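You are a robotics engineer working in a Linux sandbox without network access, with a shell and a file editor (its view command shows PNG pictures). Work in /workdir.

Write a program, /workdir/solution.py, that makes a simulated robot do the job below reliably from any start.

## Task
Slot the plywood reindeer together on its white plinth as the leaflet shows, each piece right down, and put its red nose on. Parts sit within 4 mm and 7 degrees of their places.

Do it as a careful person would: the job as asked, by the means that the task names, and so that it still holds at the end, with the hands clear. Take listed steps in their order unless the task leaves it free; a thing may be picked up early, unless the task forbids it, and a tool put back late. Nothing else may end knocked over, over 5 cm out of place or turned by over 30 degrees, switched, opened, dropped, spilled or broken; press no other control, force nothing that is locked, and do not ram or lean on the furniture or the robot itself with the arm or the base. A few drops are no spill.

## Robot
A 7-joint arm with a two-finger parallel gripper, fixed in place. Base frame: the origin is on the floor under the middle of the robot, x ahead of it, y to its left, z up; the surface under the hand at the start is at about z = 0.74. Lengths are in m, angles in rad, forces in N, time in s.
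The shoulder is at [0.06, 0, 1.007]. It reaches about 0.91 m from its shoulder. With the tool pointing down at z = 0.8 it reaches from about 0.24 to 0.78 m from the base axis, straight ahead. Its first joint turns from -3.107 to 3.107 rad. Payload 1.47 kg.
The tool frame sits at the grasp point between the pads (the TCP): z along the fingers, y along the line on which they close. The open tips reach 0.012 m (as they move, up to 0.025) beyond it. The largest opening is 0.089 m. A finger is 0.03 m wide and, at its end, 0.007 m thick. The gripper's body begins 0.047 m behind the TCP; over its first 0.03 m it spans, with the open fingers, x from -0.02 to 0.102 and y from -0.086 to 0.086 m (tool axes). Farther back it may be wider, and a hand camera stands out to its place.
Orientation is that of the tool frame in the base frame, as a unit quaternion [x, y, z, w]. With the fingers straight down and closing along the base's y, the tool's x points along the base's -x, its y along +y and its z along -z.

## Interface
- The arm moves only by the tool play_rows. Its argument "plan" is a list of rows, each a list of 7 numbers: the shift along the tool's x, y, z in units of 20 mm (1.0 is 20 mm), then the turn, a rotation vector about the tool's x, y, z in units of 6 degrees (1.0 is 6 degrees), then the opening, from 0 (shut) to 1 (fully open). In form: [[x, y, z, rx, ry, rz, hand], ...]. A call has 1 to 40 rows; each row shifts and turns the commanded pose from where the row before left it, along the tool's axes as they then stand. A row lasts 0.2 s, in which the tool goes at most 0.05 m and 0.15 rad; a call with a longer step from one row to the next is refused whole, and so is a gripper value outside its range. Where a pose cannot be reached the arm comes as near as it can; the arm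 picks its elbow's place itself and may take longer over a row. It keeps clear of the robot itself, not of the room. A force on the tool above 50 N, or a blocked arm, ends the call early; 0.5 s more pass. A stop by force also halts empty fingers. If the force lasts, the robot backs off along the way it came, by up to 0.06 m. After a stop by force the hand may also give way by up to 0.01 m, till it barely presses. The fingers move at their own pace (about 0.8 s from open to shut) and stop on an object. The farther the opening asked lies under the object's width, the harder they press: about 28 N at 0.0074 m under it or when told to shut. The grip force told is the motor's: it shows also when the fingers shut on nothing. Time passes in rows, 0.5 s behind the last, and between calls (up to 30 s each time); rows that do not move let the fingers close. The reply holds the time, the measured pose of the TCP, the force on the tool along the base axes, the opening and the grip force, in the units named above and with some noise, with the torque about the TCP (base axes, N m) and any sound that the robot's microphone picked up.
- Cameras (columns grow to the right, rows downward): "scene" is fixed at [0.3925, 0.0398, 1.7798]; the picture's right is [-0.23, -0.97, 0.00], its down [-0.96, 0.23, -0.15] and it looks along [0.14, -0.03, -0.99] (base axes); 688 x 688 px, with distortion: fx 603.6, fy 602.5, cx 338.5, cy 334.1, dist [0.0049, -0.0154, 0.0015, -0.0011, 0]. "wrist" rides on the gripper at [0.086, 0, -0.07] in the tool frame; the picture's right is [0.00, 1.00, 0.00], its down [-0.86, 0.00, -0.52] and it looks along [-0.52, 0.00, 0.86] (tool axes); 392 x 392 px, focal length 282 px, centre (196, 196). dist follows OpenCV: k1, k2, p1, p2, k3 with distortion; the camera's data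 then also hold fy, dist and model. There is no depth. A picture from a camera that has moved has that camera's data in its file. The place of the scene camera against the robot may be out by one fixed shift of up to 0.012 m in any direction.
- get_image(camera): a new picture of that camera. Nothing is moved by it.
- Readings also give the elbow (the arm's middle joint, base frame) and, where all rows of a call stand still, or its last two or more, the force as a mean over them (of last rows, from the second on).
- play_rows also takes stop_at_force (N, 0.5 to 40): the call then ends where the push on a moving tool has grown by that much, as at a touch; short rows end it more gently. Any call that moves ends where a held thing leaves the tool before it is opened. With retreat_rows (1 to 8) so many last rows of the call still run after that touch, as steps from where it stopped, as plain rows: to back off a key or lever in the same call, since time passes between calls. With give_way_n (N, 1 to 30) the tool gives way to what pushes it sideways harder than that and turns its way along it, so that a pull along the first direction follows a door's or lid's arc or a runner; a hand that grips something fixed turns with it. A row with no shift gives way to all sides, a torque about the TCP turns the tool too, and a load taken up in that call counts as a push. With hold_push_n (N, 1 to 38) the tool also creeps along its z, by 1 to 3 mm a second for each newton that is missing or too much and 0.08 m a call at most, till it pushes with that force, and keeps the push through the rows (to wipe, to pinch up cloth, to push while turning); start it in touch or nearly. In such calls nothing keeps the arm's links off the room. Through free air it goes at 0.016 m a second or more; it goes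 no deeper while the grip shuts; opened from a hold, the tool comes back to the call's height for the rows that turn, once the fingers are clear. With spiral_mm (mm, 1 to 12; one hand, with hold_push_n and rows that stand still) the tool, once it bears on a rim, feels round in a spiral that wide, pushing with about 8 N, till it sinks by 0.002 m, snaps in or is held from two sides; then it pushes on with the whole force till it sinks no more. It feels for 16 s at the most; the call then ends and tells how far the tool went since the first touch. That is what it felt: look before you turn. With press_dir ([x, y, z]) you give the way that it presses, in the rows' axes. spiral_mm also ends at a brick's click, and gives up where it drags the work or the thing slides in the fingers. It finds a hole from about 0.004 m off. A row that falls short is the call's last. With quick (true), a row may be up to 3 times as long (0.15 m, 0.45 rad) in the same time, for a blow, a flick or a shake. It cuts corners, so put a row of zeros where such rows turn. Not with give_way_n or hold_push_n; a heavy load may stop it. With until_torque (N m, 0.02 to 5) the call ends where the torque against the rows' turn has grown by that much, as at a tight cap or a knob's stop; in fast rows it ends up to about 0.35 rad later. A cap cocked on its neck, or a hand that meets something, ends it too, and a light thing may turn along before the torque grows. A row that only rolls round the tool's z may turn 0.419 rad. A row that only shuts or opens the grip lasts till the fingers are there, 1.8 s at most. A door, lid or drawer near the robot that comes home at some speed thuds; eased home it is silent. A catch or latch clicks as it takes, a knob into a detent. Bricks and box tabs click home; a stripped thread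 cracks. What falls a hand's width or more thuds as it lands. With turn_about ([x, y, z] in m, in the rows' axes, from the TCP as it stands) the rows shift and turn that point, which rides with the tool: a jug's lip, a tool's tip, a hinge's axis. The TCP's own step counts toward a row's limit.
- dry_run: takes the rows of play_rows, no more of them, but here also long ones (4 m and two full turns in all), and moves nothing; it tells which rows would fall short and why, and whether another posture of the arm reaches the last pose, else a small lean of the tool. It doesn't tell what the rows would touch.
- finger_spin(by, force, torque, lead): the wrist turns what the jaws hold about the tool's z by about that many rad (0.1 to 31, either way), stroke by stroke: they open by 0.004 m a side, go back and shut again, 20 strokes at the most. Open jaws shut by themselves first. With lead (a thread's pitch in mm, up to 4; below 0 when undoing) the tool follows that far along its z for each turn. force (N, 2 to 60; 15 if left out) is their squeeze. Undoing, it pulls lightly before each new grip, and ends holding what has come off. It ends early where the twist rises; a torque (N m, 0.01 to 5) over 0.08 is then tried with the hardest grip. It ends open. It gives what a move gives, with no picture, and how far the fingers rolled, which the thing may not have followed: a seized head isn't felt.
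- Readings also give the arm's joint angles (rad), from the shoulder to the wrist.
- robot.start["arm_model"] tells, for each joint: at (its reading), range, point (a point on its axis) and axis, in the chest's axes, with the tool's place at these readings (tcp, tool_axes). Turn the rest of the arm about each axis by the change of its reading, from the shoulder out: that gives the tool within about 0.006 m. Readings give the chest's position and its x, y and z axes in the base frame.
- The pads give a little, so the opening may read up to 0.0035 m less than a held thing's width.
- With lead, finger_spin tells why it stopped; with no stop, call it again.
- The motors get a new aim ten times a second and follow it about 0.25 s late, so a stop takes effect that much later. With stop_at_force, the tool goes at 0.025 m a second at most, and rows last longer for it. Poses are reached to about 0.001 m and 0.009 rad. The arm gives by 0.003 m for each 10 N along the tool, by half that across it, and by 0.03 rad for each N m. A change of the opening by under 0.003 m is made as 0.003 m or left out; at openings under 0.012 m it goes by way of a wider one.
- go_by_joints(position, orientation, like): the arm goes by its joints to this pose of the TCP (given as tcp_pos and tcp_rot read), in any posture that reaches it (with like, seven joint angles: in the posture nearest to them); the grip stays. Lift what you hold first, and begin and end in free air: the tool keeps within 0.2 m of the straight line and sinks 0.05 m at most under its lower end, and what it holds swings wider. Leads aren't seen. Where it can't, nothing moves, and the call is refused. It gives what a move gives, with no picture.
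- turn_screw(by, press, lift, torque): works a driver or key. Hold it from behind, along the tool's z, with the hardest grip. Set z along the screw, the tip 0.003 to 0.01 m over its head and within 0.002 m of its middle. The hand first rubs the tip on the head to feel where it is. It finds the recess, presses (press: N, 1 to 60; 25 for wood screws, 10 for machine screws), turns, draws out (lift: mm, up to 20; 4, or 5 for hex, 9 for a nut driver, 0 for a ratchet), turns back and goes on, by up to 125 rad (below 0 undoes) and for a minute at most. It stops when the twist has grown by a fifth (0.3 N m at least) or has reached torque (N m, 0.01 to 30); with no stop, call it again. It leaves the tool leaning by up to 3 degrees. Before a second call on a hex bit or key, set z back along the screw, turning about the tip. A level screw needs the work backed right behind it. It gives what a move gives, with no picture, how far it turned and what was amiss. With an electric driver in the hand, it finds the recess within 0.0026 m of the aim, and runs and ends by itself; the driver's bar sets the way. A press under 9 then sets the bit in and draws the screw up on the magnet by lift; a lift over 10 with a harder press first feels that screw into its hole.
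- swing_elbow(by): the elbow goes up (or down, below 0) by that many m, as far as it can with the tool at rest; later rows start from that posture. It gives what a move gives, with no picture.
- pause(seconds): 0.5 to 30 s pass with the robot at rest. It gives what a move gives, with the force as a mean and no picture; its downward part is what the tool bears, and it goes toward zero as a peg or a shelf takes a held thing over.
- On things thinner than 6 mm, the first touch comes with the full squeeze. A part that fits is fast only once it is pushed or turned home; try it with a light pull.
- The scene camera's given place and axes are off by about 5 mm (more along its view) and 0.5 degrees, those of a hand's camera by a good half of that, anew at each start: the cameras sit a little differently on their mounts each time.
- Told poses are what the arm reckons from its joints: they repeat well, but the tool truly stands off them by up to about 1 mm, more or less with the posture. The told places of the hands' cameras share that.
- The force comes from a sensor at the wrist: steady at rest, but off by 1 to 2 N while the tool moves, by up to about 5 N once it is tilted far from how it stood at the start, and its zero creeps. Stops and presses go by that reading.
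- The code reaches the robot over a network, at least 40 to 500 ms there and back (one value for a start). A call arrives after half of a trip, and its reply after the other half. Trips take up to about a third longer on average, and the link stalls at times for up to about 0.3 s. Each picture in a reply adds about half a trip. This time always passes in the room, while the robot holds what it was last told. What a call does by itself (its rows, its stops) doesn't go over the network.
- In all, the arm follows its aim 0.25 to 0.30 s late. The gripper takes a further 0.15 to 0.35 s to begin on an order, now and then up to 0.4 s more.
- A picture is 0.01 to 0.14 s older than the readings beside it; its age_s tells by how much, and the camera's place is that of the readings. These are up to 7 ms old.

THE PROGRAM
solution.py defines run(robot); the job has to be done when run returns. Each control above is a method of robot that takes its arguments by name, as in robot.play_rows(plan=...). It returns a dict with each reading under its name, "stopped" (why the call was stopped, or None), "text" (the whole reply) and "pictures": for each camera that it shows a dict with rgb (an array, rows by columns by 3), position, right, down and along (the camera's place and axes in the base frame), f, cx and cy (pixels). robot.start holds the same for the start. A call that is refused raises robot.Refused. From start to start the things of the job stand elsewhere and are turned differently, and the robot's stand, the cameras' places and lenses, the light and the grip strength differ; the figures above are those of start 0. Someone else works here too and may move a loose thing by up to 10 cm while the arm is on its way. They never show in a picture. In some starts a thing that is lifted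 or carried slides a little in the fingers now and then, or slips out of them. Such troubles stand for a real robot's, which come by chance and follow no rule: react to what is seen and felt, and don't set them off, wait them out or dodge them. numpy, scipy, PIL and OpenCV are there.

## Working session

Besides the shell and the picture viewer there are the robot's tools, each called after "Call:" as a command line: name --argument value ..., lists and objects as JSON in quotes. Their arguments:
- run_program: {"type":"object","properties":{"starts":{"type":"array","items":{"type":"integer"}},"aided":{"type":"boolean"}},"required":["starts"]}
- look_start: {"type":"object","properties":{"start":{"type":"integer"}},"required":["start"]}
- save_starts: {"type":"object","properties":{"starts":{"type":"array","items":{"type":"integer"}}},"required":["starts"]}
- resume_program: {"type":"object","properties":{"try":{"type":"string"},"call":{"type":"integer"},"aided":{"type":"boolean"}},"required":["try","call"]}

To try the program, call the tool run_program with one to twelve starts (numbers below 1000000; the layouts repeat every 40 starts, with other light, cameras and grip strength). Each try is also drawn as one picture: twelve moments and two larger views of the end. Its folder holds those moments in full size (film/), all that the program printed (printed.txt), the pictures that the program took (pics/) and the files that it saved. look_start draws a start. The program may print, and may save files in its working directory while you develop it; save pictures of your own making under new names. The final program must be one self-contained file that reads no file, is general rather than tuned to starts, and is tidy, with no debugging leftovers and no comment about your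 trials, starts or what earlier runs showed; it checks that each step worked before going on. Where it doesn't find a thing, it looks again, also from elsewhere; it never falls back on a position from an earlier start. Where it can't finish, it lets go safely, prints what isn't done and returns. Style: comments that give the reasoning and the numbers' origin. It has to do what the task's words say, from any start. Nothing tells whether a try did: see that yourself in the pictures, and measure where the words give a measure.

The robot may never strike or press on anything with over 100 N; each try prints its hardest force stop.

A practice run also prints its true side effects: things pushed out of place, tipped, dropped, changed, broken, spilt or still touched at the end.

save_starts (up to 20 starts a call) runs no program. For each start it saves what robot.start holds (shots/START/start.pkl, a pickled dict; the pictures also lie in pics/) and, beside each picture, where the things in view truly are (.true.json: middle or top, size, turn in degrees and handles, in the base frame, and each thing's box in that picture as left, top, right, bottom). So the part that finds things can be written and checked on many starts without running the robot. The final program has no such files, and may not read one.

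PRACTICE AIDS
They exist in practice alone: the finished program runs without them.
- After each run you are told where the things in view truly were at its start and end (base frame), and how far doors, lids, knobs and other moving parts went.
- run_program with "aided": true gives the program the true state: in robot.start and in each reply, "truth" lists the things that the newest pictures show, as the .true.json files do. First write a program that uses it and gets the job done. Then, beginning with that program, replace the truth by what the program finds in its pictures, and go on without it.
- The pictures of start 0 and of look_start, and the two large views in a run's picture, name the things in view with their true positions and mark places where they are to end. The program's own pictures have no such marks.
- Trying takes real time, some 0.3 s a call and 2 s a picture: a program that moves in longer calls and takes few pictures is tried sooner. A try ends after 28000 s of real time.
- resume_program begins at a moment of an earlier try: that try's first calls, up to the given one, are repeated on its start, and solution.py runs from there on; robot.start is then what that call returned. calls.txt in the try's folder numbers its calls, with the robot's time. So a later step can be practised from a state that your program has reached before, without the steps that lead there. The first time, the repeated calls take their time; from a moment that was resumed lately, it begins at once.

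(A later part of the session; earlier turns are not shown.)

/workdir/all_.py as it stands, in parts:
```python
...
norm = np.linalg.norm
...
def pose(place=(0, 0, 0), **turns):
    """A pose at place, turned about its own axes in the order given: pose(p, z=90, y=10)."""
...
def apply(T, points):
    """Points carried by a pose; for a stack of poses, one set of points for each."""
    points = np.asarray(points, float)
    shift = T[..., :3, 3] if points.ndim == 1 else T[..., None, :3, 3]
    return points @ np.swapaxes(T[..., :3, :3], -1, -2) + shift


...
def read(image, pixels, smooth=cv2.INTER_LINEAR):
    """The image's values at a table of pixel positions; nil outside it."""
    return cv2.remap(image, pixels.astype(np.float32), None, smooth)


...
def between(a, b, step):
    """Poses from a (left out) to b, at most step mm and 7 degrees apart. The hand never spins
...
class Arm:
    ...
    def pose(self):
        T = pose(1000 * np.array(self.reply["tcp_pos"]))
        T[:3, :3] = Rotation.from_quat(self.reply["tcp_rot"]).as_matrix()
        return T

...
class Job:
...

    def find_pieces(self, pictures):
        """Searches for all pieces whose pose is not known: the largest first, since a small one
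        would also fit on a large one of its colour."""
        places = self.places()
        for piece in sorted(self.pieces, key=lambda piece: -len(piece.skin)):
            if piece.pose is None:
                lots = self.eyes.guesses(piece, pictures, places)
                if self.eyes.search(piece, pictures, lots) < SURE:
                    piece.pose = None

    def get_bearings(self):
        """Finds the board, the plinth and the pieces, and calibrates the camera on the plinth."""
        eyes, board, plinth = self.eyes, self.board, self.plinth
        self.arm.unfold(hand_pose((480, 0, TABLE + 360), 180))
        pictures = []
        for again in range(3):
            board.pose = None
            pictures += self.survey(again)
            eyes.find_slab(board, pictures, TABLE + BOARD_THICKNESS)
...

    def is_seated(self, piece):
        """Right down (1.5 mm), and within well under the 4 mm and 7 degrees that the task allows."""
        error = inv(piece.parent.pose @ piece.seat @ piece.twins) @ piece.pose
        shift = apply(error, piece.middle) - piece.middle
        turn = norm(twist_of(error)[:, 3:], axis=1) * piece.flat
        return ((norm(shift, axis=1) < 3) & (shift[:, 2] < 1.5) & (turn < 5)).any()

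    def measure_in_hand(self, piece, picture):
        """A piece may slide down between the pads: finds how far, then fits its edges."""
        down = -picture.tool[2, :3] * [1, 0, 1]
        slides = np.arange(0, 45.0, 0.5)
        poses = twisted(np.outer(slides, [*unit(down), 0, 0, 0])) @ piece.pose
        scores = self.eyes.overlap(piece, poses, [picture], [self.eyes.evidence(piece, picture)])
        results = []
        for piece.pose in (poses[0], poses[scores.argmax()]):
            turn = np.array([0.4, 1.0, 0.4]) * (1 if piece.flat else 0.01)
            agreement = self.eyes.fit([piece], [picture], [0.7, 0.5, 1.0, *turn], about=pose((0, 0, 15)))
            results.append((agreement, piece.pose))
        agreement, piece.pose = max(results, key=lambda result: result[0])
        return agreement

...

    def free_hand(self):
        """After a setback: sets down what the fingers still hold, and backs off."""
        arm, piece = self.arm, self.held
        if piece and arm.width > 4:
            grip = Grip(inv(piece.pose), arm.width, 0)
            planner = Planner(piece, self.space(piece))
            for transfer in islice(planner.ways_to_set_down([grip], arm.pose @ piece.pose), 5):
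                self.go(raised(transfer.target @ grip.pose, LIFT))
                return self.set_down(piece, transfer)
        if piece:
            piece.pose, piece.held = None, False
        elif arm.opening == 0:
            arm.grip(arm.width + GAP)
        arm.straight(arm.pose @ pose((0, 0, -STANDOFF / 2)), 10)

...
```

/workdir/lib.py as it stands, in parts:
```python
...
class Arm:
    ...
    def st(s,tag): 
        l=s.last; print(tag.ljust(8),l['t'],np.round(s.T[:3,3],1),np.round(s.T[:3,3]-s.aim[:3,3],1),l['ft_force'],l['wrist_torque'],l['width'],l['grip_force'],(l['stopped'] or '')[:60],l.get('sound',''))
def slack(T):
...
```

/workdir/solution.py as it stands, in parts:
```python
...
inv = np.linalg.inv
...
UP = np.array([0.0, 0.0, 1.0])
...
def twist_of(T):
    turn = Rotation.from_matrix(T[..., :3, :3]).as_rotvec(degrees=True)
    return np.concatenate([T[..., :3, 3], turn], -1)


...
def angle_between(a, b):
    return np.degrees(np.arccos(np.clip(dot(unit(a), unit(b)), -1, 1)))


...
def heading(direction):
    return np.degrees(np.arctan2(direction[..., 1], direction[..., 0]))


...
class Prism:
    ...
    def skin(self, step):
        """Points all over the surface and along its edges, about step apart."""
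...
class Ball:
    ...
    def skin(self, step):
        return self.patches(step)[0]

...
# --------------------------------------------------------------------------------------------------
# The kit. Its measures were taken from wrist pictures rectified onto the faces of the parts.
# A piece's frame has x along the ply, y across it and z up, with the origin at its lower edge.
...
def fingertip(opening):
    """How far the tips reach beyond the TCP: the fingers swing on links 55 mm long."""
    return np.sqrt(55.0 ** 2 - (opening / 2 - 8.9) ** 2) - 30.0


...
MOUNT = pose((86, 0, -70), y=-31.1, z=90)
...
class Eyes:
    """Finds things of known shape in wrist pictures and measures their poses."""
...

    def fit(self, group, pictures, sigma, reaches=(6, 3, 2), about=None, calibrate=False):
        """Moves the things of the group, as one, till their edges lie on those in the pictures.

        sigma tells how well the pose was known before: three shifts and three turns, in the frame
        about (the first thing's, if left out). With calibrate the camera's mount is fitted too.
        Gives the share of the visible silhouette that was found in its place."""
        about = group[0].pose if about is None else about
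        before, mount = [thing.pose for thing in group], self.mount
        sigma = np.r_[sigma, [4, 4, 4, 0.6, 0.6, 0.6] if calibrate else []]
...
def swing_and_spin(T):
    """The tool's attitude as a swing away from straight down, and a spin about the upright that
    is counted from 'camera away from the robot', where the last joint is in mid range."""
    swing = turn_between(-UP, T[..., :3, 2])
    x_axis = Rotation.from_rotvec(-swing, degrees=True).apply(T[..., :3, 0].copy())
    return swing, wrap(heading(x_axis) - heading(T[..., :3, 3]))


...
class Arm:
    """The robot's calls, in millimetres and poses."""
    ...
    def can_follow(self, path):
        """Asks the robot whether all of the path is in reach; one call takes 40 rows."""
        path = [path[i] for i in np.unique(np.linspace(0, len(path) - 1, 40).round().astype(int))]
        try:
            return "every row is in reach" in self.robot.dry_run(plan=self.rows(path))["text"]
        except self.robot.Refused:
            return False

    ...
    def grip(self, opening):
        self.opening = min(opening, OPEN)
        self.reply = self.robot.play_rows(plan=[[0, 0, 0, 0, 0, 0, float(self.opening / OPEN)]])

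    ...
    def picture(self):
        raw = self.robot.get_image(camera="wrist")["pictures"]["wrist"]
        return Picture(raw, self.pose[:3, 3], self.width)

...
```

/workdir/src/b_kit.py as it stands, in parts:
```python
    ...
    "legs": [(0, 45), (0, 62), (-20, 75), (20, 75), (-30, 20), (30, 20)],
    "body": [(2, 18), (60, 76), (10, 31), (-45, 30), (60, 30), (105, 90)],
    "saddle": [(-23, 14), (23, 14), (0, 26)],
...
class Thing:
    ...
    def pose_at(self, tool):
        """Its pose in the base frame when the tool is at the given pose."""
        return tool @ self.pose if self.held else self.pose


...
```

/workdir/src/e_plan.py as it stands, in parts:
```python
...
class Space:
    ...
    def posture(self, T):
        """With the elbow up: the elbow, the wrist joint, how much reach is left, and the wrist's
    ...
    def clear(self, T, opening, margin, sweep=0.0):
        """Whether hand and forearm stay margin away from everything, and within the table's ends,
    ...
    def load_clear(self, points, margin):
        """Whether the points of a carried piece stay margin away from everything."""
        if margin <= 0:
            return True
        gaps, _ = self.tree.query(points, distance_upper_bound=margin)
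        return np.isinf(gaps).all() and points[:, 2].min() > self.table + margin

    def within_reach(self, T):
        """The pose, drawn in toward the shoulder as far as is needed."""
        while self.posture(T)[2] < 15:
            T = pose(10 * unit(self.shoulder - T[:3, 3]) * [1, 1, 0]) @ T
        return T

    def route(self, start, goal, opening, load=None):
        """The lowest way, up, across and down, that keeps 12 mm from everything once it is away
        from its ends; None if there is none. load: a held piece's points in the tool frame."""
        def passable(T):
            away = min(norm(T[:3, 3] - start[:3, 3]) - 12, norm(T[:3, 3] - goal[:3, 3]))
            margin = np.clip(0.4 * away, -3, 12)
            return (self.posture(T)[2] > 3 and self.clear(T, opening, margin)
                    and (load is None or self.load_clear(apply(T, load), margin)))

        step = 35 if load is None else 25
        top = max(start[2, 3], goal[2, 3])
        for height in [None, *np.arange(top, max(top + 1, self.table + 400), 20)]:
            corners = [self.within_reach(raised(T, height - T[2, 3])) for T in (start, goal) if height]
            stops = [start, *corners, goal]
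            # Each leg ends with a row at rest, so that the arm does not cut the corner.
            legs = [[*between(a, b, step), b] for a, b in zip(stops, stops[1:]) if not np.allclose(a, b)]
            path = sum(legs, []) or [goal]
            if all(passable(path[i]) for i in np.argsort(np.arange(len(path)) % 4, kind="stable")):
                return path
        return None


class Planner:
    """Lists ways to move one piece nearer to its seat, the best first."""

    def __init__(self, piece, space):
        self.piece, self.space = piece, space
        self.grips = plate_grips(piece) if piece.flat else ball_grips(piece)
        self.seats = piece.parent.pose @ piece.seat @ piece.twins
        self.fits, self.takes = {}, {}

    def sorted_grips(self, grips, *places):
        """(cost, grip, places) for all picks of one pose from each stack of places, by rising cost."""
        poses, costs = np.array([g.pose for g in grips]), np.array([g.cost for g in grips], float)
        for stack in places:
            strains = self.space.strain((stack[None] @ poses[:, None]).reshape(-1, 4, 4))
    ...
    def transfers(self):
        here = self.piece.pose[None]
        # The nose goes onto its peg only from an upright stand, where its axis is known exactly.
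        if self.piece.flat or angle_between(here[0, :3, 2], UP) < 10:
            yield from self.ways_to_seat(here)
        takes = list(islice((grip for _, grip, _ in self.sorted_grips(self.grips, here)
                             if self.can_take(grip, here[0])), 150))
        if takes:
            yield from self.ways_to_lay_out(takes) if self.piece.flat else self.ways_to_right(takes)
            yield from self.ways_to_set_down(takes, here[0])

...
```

```bash
cd /workdir; cat > ed.py <<'E'
def sub(f,a,b):
    f=f if '/' in f or f.endswith('.py') else f'src/{f}.py'
    s=open(f).read(); assert s.count(a)==1,(f,s.count(a),a); open(f,'w').write(s.replace(a,b))
def between_marks(f,a,b,new):
    f=f if '/' in f or f.endswith('.py') else f'src/{f}.py'
    s=open(f).read(); assert s.count(a)==1,(f,s.count(a),a); i=s.index(a); j=s.index(b,i) if b else len(s); open(f,'w').write(s[:i]+new+s[j:])
E
python3 - <<'E'
from ed import *
sub('b_kit','"body": [(2, 18), (60, 76), (10, 31),','"body": [(2, 21), (10, 31), (60, 76),')
between_marks('e_plan','    def route(self','class Planner','''    def route(self, start, goal, opening, load=None):
        """The lowest way, up, across and down, that keeps 12 mm from everything once it is away
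        from its ends, or less if it must; None if there is none. load: a held piece's points in
        the tool frame."""
        def passable(T):
            away = min(norm(T[:3, 3] - start[:3, 3]) - 12, norm(T[:3, 3] - goal[:3, 3]))
            margin = np.clip(0.4 * away, -3, most)
            return (self.posture(T)[2] > 3 and self.clear(T, opening, margin)
                    and (load is None or self.load_clear(apply(T, load), margin)))

        def leg(a, b):
            """It ends with a row at rest, so that the arm does not cut the corner."""
            return [] if np.allclose(a, b) else [*between(a, b, 35 if load is None else 25), b]

        def free(path):
            return all(passable(path[i]) for i in np.argsort(np.arange(len(path)) % 4, kind="stable"))

        def corner(end, height):
            """Straight over an end if that can be reached from it, else off to one side."""
            slants = np.array([(0, 0, 1), (0, -0.3, 1), (0, 0.3, 1), (-0.3, 0, 1), (0.3, 0, 1)])
            corners = (self.within_reach(pose(slant * (height - end[2, 3])) @ end) for slant in slants)
            return next((T for T in corners if free(leg(end, T))), None)

        top = max(start[2, 3], goal[2, 3])
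        for most in (12, 5, 2):
            if free(leg(start, goal)):
                return leg(start, goal) or [goal]
            for height in np.arange(top, max(top + 1, self.table + 400), 20):
                a, b = corner(start, height), corner(goal, height)
                if a is not None and b is not None and free(leg(a, b)):
                    return leg(start, a) + leg(a, b) + leg(b, goal)
        return None


''')
E
python3 fake.py | cut -c1-220
```

```text
front legs SEAT w9.0 c0 tip[-0.  0. 45.] | tcp[567. 175. 819.] spin-17 lean0^ to180 (184, 44, 0) -> tcp[ 582. -135.  833.] spin13 lean0^ to180 (180, 46, 0) short 0.0 tilt0 0.1 (19, 874) 0.0
hind legs SEAT w9.0 c0 tip[-0.  0. 45.] | tcp[567. 235. 819.] spin-23 lean0^ to180 (162, 46, 0) -> tcp[582. -45. 833.] spin4 lean0^ to180 (195, 45, 0) short 0.0 tilt0 0.1 (18, 874) 0.0
body SEAT w9.0 c0 tip[ 2.  0. 21.] | tcp[697. 182. 795.] spin75 lean0^ to-90 (61, 57, 0) -> tcp[582. -92. 867.] spin99 lean0^ to-90 (182, 50, 0) short 0.0 tilt0 0.1 (21, 940) 0.1
saddle SEAT w9.0 c0 tip[-21.   0.  14.] | tcp[ 541. -345.  788.] spin33 lean10^ to0 (165, 33, 10) -> tcp[556. -82. 880.] spin8 lean10^ to0 (249, 36, 2) short 0.0 tilt0 0.1 (26, 1006) 0.1
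ears SEAT w9.0 c0 tip[-23.   0.  12.] | tcp[ 544. -410.  785.] spin37 lean0^ to180 (90, 51, 0) -> tcp[ 559. -150.  961.] spin15 lean0^ to180 (160, 64, 0) short 0.0 tilt0 0.0 (24, 1013) 0.0
antlers SEAT w9.0 c0 tip[-22.   0.  32.] | tcp[ 545. -280.  806.] spin27 lean0^ to180 (162, 45, 0) -> tcp[ 560. -175.  978.] spin17 lean0^ to180 (145, 67, 0) short 0.0 tilt0 0.1 (17, 1013) 0.0
nose SEAT w21.0 c0 tip[-0.  0.  2.] | tcp[ 687. -315.  784.] spin-5 lean0^ to150 (22, 65, 0) -> tcp[ 582. -212.  951.] spin-70 lean0^ to90 (125, 65, 0) short 0.0 tilt0 0.2 (18, 972) 0.0
front legs SEAT w9.0 c0 tip[-0.  0. 45.] | tcp[567. 275. 819.] spin-26 lean0^ to180 (144, 48, 0) -> tcp[582. -35. 833.] spin3 lean0^ to180 (195, 45, 0) short 0.0 tilt0 0.1 (19, 874) 0.0
hind legs SEAT w9.0 c0 tip[-0.  0. 45.] | tcp[567. 335. 819.] spin-31 lean0^ to180 (114, 52, 0) -> tcp[582.  55. 833.] spin-5 lean0^ to180 (194, 45, 0) short 0.0 tilt0 0.1 (18, 874) 0.0
body SEAT w9.0 c0 tip[ 2.  0. 21.] | tcp[697. 282. 795.] spin68 lean0^ to-90 (27, 65, 0) -> tcp[582.   8. 867.] spin89 lean0^ to-90 (190, 50, 0) short 0.0 tilt0 0.1 (21, 940) 0.1
saddle SEAT w9.0 c6 tip[21.  0. 14.] | tcp[ 593. -245.  788.] spin22 lean10v to180 (97, 61, 4) -> tcp[608.  18. 880.] spin-2 lean10v to180 (117, 69, 0) short 0.0 tilt0 0.1 (26, 1006) 0.1
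ears SEAT w9.0 c0 tip[-23.   0.  12.] | tcp[ 544. -310.  785.] spin30 lean0^ to180 (149, 44, 0) -> tcp[559. -50. 961.] spin5 lean0^ to180 (178, 63, 0) short 0.0 tilt0 0.0 (24, 1013) 0.0
antlers SEAT w9.0 c0 tip[-22.   0.  32.] | tcp[ 545. -180.  806.] spin18 lean0^ to180 (205, 41, 0) -> tcp[560. -75. 978.] spin8 lean0^ to180 (167, 66, 0) short 0.0 tilt0 0.1 (17, 1013) 0.0
nose SEAT w21.0 c0 tip[-0.  0.  2.] | tcp[ 687. -215.  784.] spin2 lean0^ to165 (61, 56, 0) -> tcp[ 582. -112.  951.] spin-79 lean0^ to90 (152, 63, 0) short 0.0 tilt0 0.2 (20, 972) 0.0
front legs SEAT w9.0 c0 tip[-0.  0. 45.] | tcp[567. 375. 819.] spin-33 lean0^ to180 (91, 55, 0) -> tcp[582.  65. 833.] spin-6 lean0^ to180 (193, 45, 0) short 0.0 tilt0 0.1 (19, 874) 0.0
hind legs SEAT w9.0 c0 tip[-0.  0. 45.] | tcp[567. 435. 819.] spin-37 lean0^ to180 (54, 61, 0) -> tcp[582. 155. 833.] spin-15 lean0^ to180 (174, 47, 0) short 0.0 tilt0 0.1 (18, 874) 0.0
body SEAT w9.0 c12 tip[57.  0. 77.] | tcp[697. 319. 849.] spin65 lean20^ to90 (40, 59, 21) -> tcp[582.  45. 921.] spin86 lean20^ to90 (174, 60, 23) short 0.0 tilt0 0.1 (21, 994) 0.1
saddle SEAT w9.0 c6 tip[21.  0. 14.] | tcp[ 593. -145.  788.] spin14 lean10v to180 (129, 57, 2) -> tcp[608. 118. 880.] spin-11 lean10v to180 (106, 70, 2) short 0.0 tilt0 0.1 (26, 1006) 0.1
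ears SEAT w9.0 c0 tip[-23.   0.  12.] | tcp[ 544. -210.  785.] spin21 lean0^ to180 (196, 39, 0) -> tcp[559.  50. 961.] spin-5 lean0^ to180 (178, 63, 0) short 0.0 tilt0 0.0 (24, 1013) 0.0
antlers SEAT w9.0 c0 tip[-22.   0.  32.] | tcp[545. -80. 806.] spin8 lean0^ to180 (230, 39, 0) -> tcp[560.  25. 978.] spin-3 lean0^ to180 (171, 65, 0) short 0.0 tilt0 0.1 (17, 1013) 0.0
nose SEAT w21.0 c0 tip[-0.  0.  2.] | tcp[ 687. -115.  784.] spin-5 lean0^ to165 (87, 52, 0) -> tcp[582. -12. 951.] spin-89 lean0^ to90 (163, 62, 0) short 0.0 tilt0 0.2 (20, 972) 0.0
front legs SEAT w9.0 c0 tip[-0.  0. 45.] | tcp[617. 325. 819.] spin-28 lean0^ to180 (77, 57, 0) -> tcp[632.  15. 833.] spin-1 lean0^ to180 (147, 49, 0) short 0.0 tilt0 0.1 (19, 874) 0.0
hind legs SEAT w9.0 c0 tip[-0.  0. 45.] | tcp[617. 385. 819.] spin-32 lean0^ to180 (45, 63, 0) -> tcp[632. 105. 833.] spin-9 lean0^ to180 (138, 50, 0) short 0.0 tilt0 0.1 (18, 874) 0.0
body SEAT w9.0 c12 tip[55.  0. 77.] | tcp[747. 267. 848.] spin70 lean30^ to90 (19, 65, 32) -> tcp[632.  -7. 920.] spin91 lean30^ to90 (116, 70, 31) short 0.0 tilt0 0.1 (21, 993) 0.1
saddle SEAT w9.0 c6 tip[21.  0. 14.] | tcp[ 643. -195.  788.] spin17 lean10v to180 (67, 66, 3) -> tcp[658.  68. 880.] spin-6 lean10v to180 (65, 76, 1) short 0.0 tilt0 0.1 (26, 1006) 0.1
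ears SEAT w9.0 c0 tip[-23.   0.  12.] | tcp[ 594. -260.  785.] spin24 lean0^ to180 (130, 46, 0) -> tcp[609.  -0. 961.] spin0 lean0^ to180 (135, 66, 0) short 0.0 tilt0 0.0 (24, 1013) 0.0
antlers SEAT w9.0 c0 tip[-22.   0.  32.] | tcp[ 595. -130.  806.] spin12 lean0^ to180 (172, 44, 0) -> tcp[610. -25. 978.] spin2 lean0^ to180 (126, 68, 0) short 0.0 tilt0 0.1 (17, 1013) 0.0
nose SEAT w21.0 c0 tip[-0.  0.  2.] | tcp[ 737. -165.  784.] spin-2 lean0^ to165 (27, 63, 0) -> tcp[632. -62. 951.] spin-84 lean0^ to90 (114, 66, 0) short 0.0 tilt0 0.2 (20, 972) 0.0
```

```bash
cd /workdir; cat > harness.py <<'E'


# ================================ development harness (not part of the final program) ================
import pickle, time, traceback, functools
np.set_printoptions(precision=1, suppress=True, linewidth=200)
_S = {'job': None, 'robot': None, 'pics': [], 'depth': 0, 'truth': None, 'log': None, 'calls': 0}
def _say(*a):
    print(f"{_S['job'].arm.reply['t'] if _S['job'] else 0:6.1f} c{_S['calls']:<3d}" + ' ' * _S['depth'], *a, file=_S['log'], flush=True)
def _things(t): return t['things'] if isinstance(t, dict) else t
class _Proxy:
    def __init__(s, r): s._r = r
    def __getattr__(s, k):
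        v = getattr(s._r, k)
        if not callable(v) or isinstance(v, type): return v
        def f(**kw):
            out = v(**kw); _S['calls'] += 1
            if k == 'get_image': _S['raw'] = out
            if out.get('truth') is not None and k == 'get_image': _S['truth'] = _things(out['truth'])
            if out.get('stopped'): _say('!stopped', out['stopped'][:90], np.array(out['ft_force']))
            if 'sound' in out['text'].lower() or 'heard' in out['text'].lower(): _say('!sound', [l for l in out['text'].split('\n') if 'sound' in l.lower() or 'heard' in l.lower()])
            if k == 'dry_run' and 'every row' not in out['text']: _say('!dry', out['text'][:300].replace('\n', ' '))
            return out
        return f
def _state():
    j = _S['job']
    return dict(things={t.name: (None if t.pose is None else t.pose.copy(), t.held) for t in [j.board, *j.eyes.things]}, mount=j.eyes.mount.copy(), white=j.eyes.white.copy(), seated=[p.name for p in j.seated],
                racks=next((t.solids for t in j.eyes.things if t.name == 'racks'), None) and [(b.loops[0], b.half * 2, b.frame) for b in next(t.solids for t in j.eyes.things if t.name == 'racks')])
_picture = Arm.picture
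def _pic(self):
    p = _picture(self); raw = dict(_S['raw']['pictures']['wrist']); raw['png'] = cv2.imencode('.png', raw.pop('rgb'))[1].tobytes()
    p.index = len(_S['pics'])
    _S['pics'].append(dict(raw=raw, tool=self.pose, width=self.width, truth=_S['truth'], state=_state(), call=_S['calls']))
    return p
Arm.picture = _pic
def _d(T):
    sw, sp = swing_and_spin(T); return f"{T[:3,3]} spin{sp:.0f} lean{norm(sw):.0f}"
def _where(t):
    if t.pose is None: return f'{t.name}: ?'
    T = t.pose_at(_S['job'].arm.pose); c = apply(T, (t.skin.min(0) + t.skin.max(0)) / 2)
    s = f"{t.name}{'*' * t.held}: {c} yaw{heading(T[:3,0]):.1f} tilt{angle_between(T[:3,2], UP):.1f}"
    tr = [x for x in _S['truth'] or [] if t.name.split()[-1] in x['name'].split()[-1]]
    if tr:
        x = min(tr, key=lambda x: norm(np.array(x['centre']) * 1000 - c)); s += f" err{c - np.array(x['centre']) * 1000} T:yaw{x.get('yaw')} tilt{x.get('tilt')}"
    return s
def _fmt(a):
    if isinstance(a, Thing): return a.name
    if isinstance(a, Picture): return f'#{a.index}'
    if isinstance(a, Transfer): return f"<{'SEAT' if a.seats else 'REST'} {_fmt(a.grip)} to {_d(a.target @ a.grip.pose)}>"
    if isinstance(a, Grip): return f"grip(w{a.width:.0f} c{a.cost:.0f} tip{apply(a.pose, [0, 0, fingertip(a.width)])} z{(10 * a.pose[:3,2]).round()})"
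    if isinstance(a, np.ndarray): return _d(a) if a.shape == (4, 4) else str(a) if a.size < 8 else f'arr{a.shape}'
    if isinstance(a, (list, tuple)): return '[' + ' '.join(map(_fmt, a)) + ']' if len(a) < 20 else f'list{len(a)}'
    if isinstance(a, float): return f'{a:.2f}'
    return str(a)
def _trace(cls, name, enter=True, after=None, args=None):
    if not hasattr(cls, name): return
    f = getattr(cls, name)
    @functools.wraps(f)
    def g(self, *a, **k):
        head = name + '(' + ', '.join(map(_fmt, a[:args])) + ''.join(f', {x}={_fmt(y)}' for x, y in k.items() if x != 'about') + ')'
        if enter: _say(head)
        _S['depth'] += 1; t0 = time.process_time()
        try: out = f(self, *a, **k)
        except Exception as e:
            _S['depth'] -= 1; _say(name if enter else head, 'RAISED', repr(e)); raise
        _S['depth'] -= 1; dt = time.process_time() - t0
        if out is not None or not enter or after: _say(name if enter else head, '->', _fmt(out), f'({dt:.1f}s)' if dt > 1 else '', after(self, *a) if after else '')
        return out
    setattr(cls, name, g)
for n in ('survey', 'get_bearings', 'take', 'insert', 'set_down', 'release', 'free_hand', 'find_pieces', 'press', 'check', 'push'): _trace(Job, n)
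for n in ('choose', 'is_seated', 'look_at'): _trace(Job, n, False)
_trace(Job, 'locate', after=lambda s, p, *a: _where(p))
_trace(Job, 'measure_in_hand', False, after=lambda s, p, *a: f"{twist_of(inv(p.pose))} {_where(p)}")
_trace(Eyes, 'search', False, after=lambda s, p, *a: _where(p), args=2)
_trace(Arm, 'grip', False, after=lambda s, *a: f'{s.width:.1f}')
_fit = Eyes.fit
def _fit2(self, group, pictures, sigma, *a, **k):
    import sys
    before = [t.pose for t in group]; out = _fit(self, group, pictures, sigma, *a, **k)
    if sys._getframe(1).f_code.co_name != 'search':
        t = group[0]; m = twist_of(inv(before[0]) @ t.pose); m[:3] = apply(t.pose, t.middle) - apply(before[0], t.middle)
        _say(f"fit {t.name}{'+' * (len(group) - 1)} {_fmt(pictures)} {out:.2f} moved{m}", f"mount{twist_of(inv(MOUNT) @ self.mount)}" if k.get('calibrate') else '')
    return out
Eyes.fit = _fit2
_follow = Arm.follow
def _follow2(self, path, touch=None, *a, **k):
    out = _follow(self, path, touch, *a, **k)
    if touch: _say('guarded', out, 'off', self.pose[:3, 3] - path[-1][:3, 3], np.array(self.reply['ft_force']))
    return out
Arm.follow = _follow2
_init = Job.__init__
def _init2(self, robot):
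    _init(self, robot); _S['job'] = self
Job.__init__ = _init2
_run = run
def run(robot):
    _S['log'] = open('log.txt', 'w'); _S['robot'] = robot; t0 = time.process_time()
    try: _run(_Proxy(robot))
    except Exception:
        _say(traceback.format_exc()); print(traceback.format_exc()[-600:])
    finally:
        _say('END cpu', round(time.process_time() - t0)); 
        pickle.dump(dict(pics=_S['pics'], final=_state(), shoulder=_S['job'].arm.shoulder), open('rec.pkl', 'wb'))
E
cat > mk.py <<'E'
import sys
PARTS=['a_geom','b_kit','c_vision','d_arm','e_plan','f_job']
s=''.join(open(f'/workdir/src/{p}.py').read() for p in PARTS)
for extra in sys.argv[1:]: s+=open(extra).read()
compile(s,'solution.py','exec'); open('/workdir/solution.py','w').write(s)
E
python3 mk.py harness.py
```

```text
(no output)
```

Call:
run_program --starts '[4]' --aided true

```text
start 4: the program ran to its end; ended at 416 s after 199 calls; force stops 1, the hardest at 50 N; side effects: none; picture: runs/020_start4/film.png
truly, at the start (base frame, m): pair of reindeer legs middle [0.567, 0.385, 0.8], turned -90.0 degrees; pair of reindeer legs middle [0.567, 0.325, 0.8], turned -90.0 degrees; reindeer body middle [0.697, 0.312, 0.812], turned -90.0 degrees; reindeer saddle middle [0.567, -0.195, 0.772], turned -90.0 degrees; reindeer ears middle [0.567, -0.26, 0.764], turned -90.0 degrees; reindeer antlers middle [0.567, -0.13, 0.794], turned -90.0 degrees; reindeer nose middle [0.687, -0.165, 0.766], turned -90.0 degrees; reindeer plinth middle [0.582, 0.06, 0.762], turned -90.0 degrees; reindeer work board middle [0.637, 0.06, 0.752], turned -90.0 degrees; reindeer leaflet middle [0.896, 0.049, 0.873], turned -90.0 degrees
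truly, at the end (base frame, m): pair of reindeer legs middle [0.582, 0.104, 0.814], turned -90.0 degrees; pair of reindeer legs middle [0.582, 0.014, 0.814], turned -90.0 degrees; reindeer body middle [0.582, 0.036, 0.884], turned -90.0 degrees; reindeer saddle middle [0.582, 0.067, 0.865], turned -90.0 degrees; reindeer ears middle [0.582, 0.0, 0.94], turned -90.0 degrees; reindeer antlers middle [0.583, -0.025, 0.967], turned -90.0 degrees; reindeer nose middle [0.583, -0.063, 0.934], turned -145.0 degrees; reindeer plinth middle [0.582, 0.06, 0.762], turned -90.0 degrees; reindeer work board middle [0.637, 0.06, 0.752], turned -90.0 degrees; reindeer leaflet middle [0.896, 0.049, 0.873], turned -90.0 degrees
front legs: stopped in row 12: the force on the tool passed its limit at 50 N (the readings are from after the stop); the commanded pose is now the measured one
front legs: seated
hind legs: it is no longer where it was
hind legs: seated
body: seated
saddle: seated
ears: seated
antlers: seated
nose: seated
```

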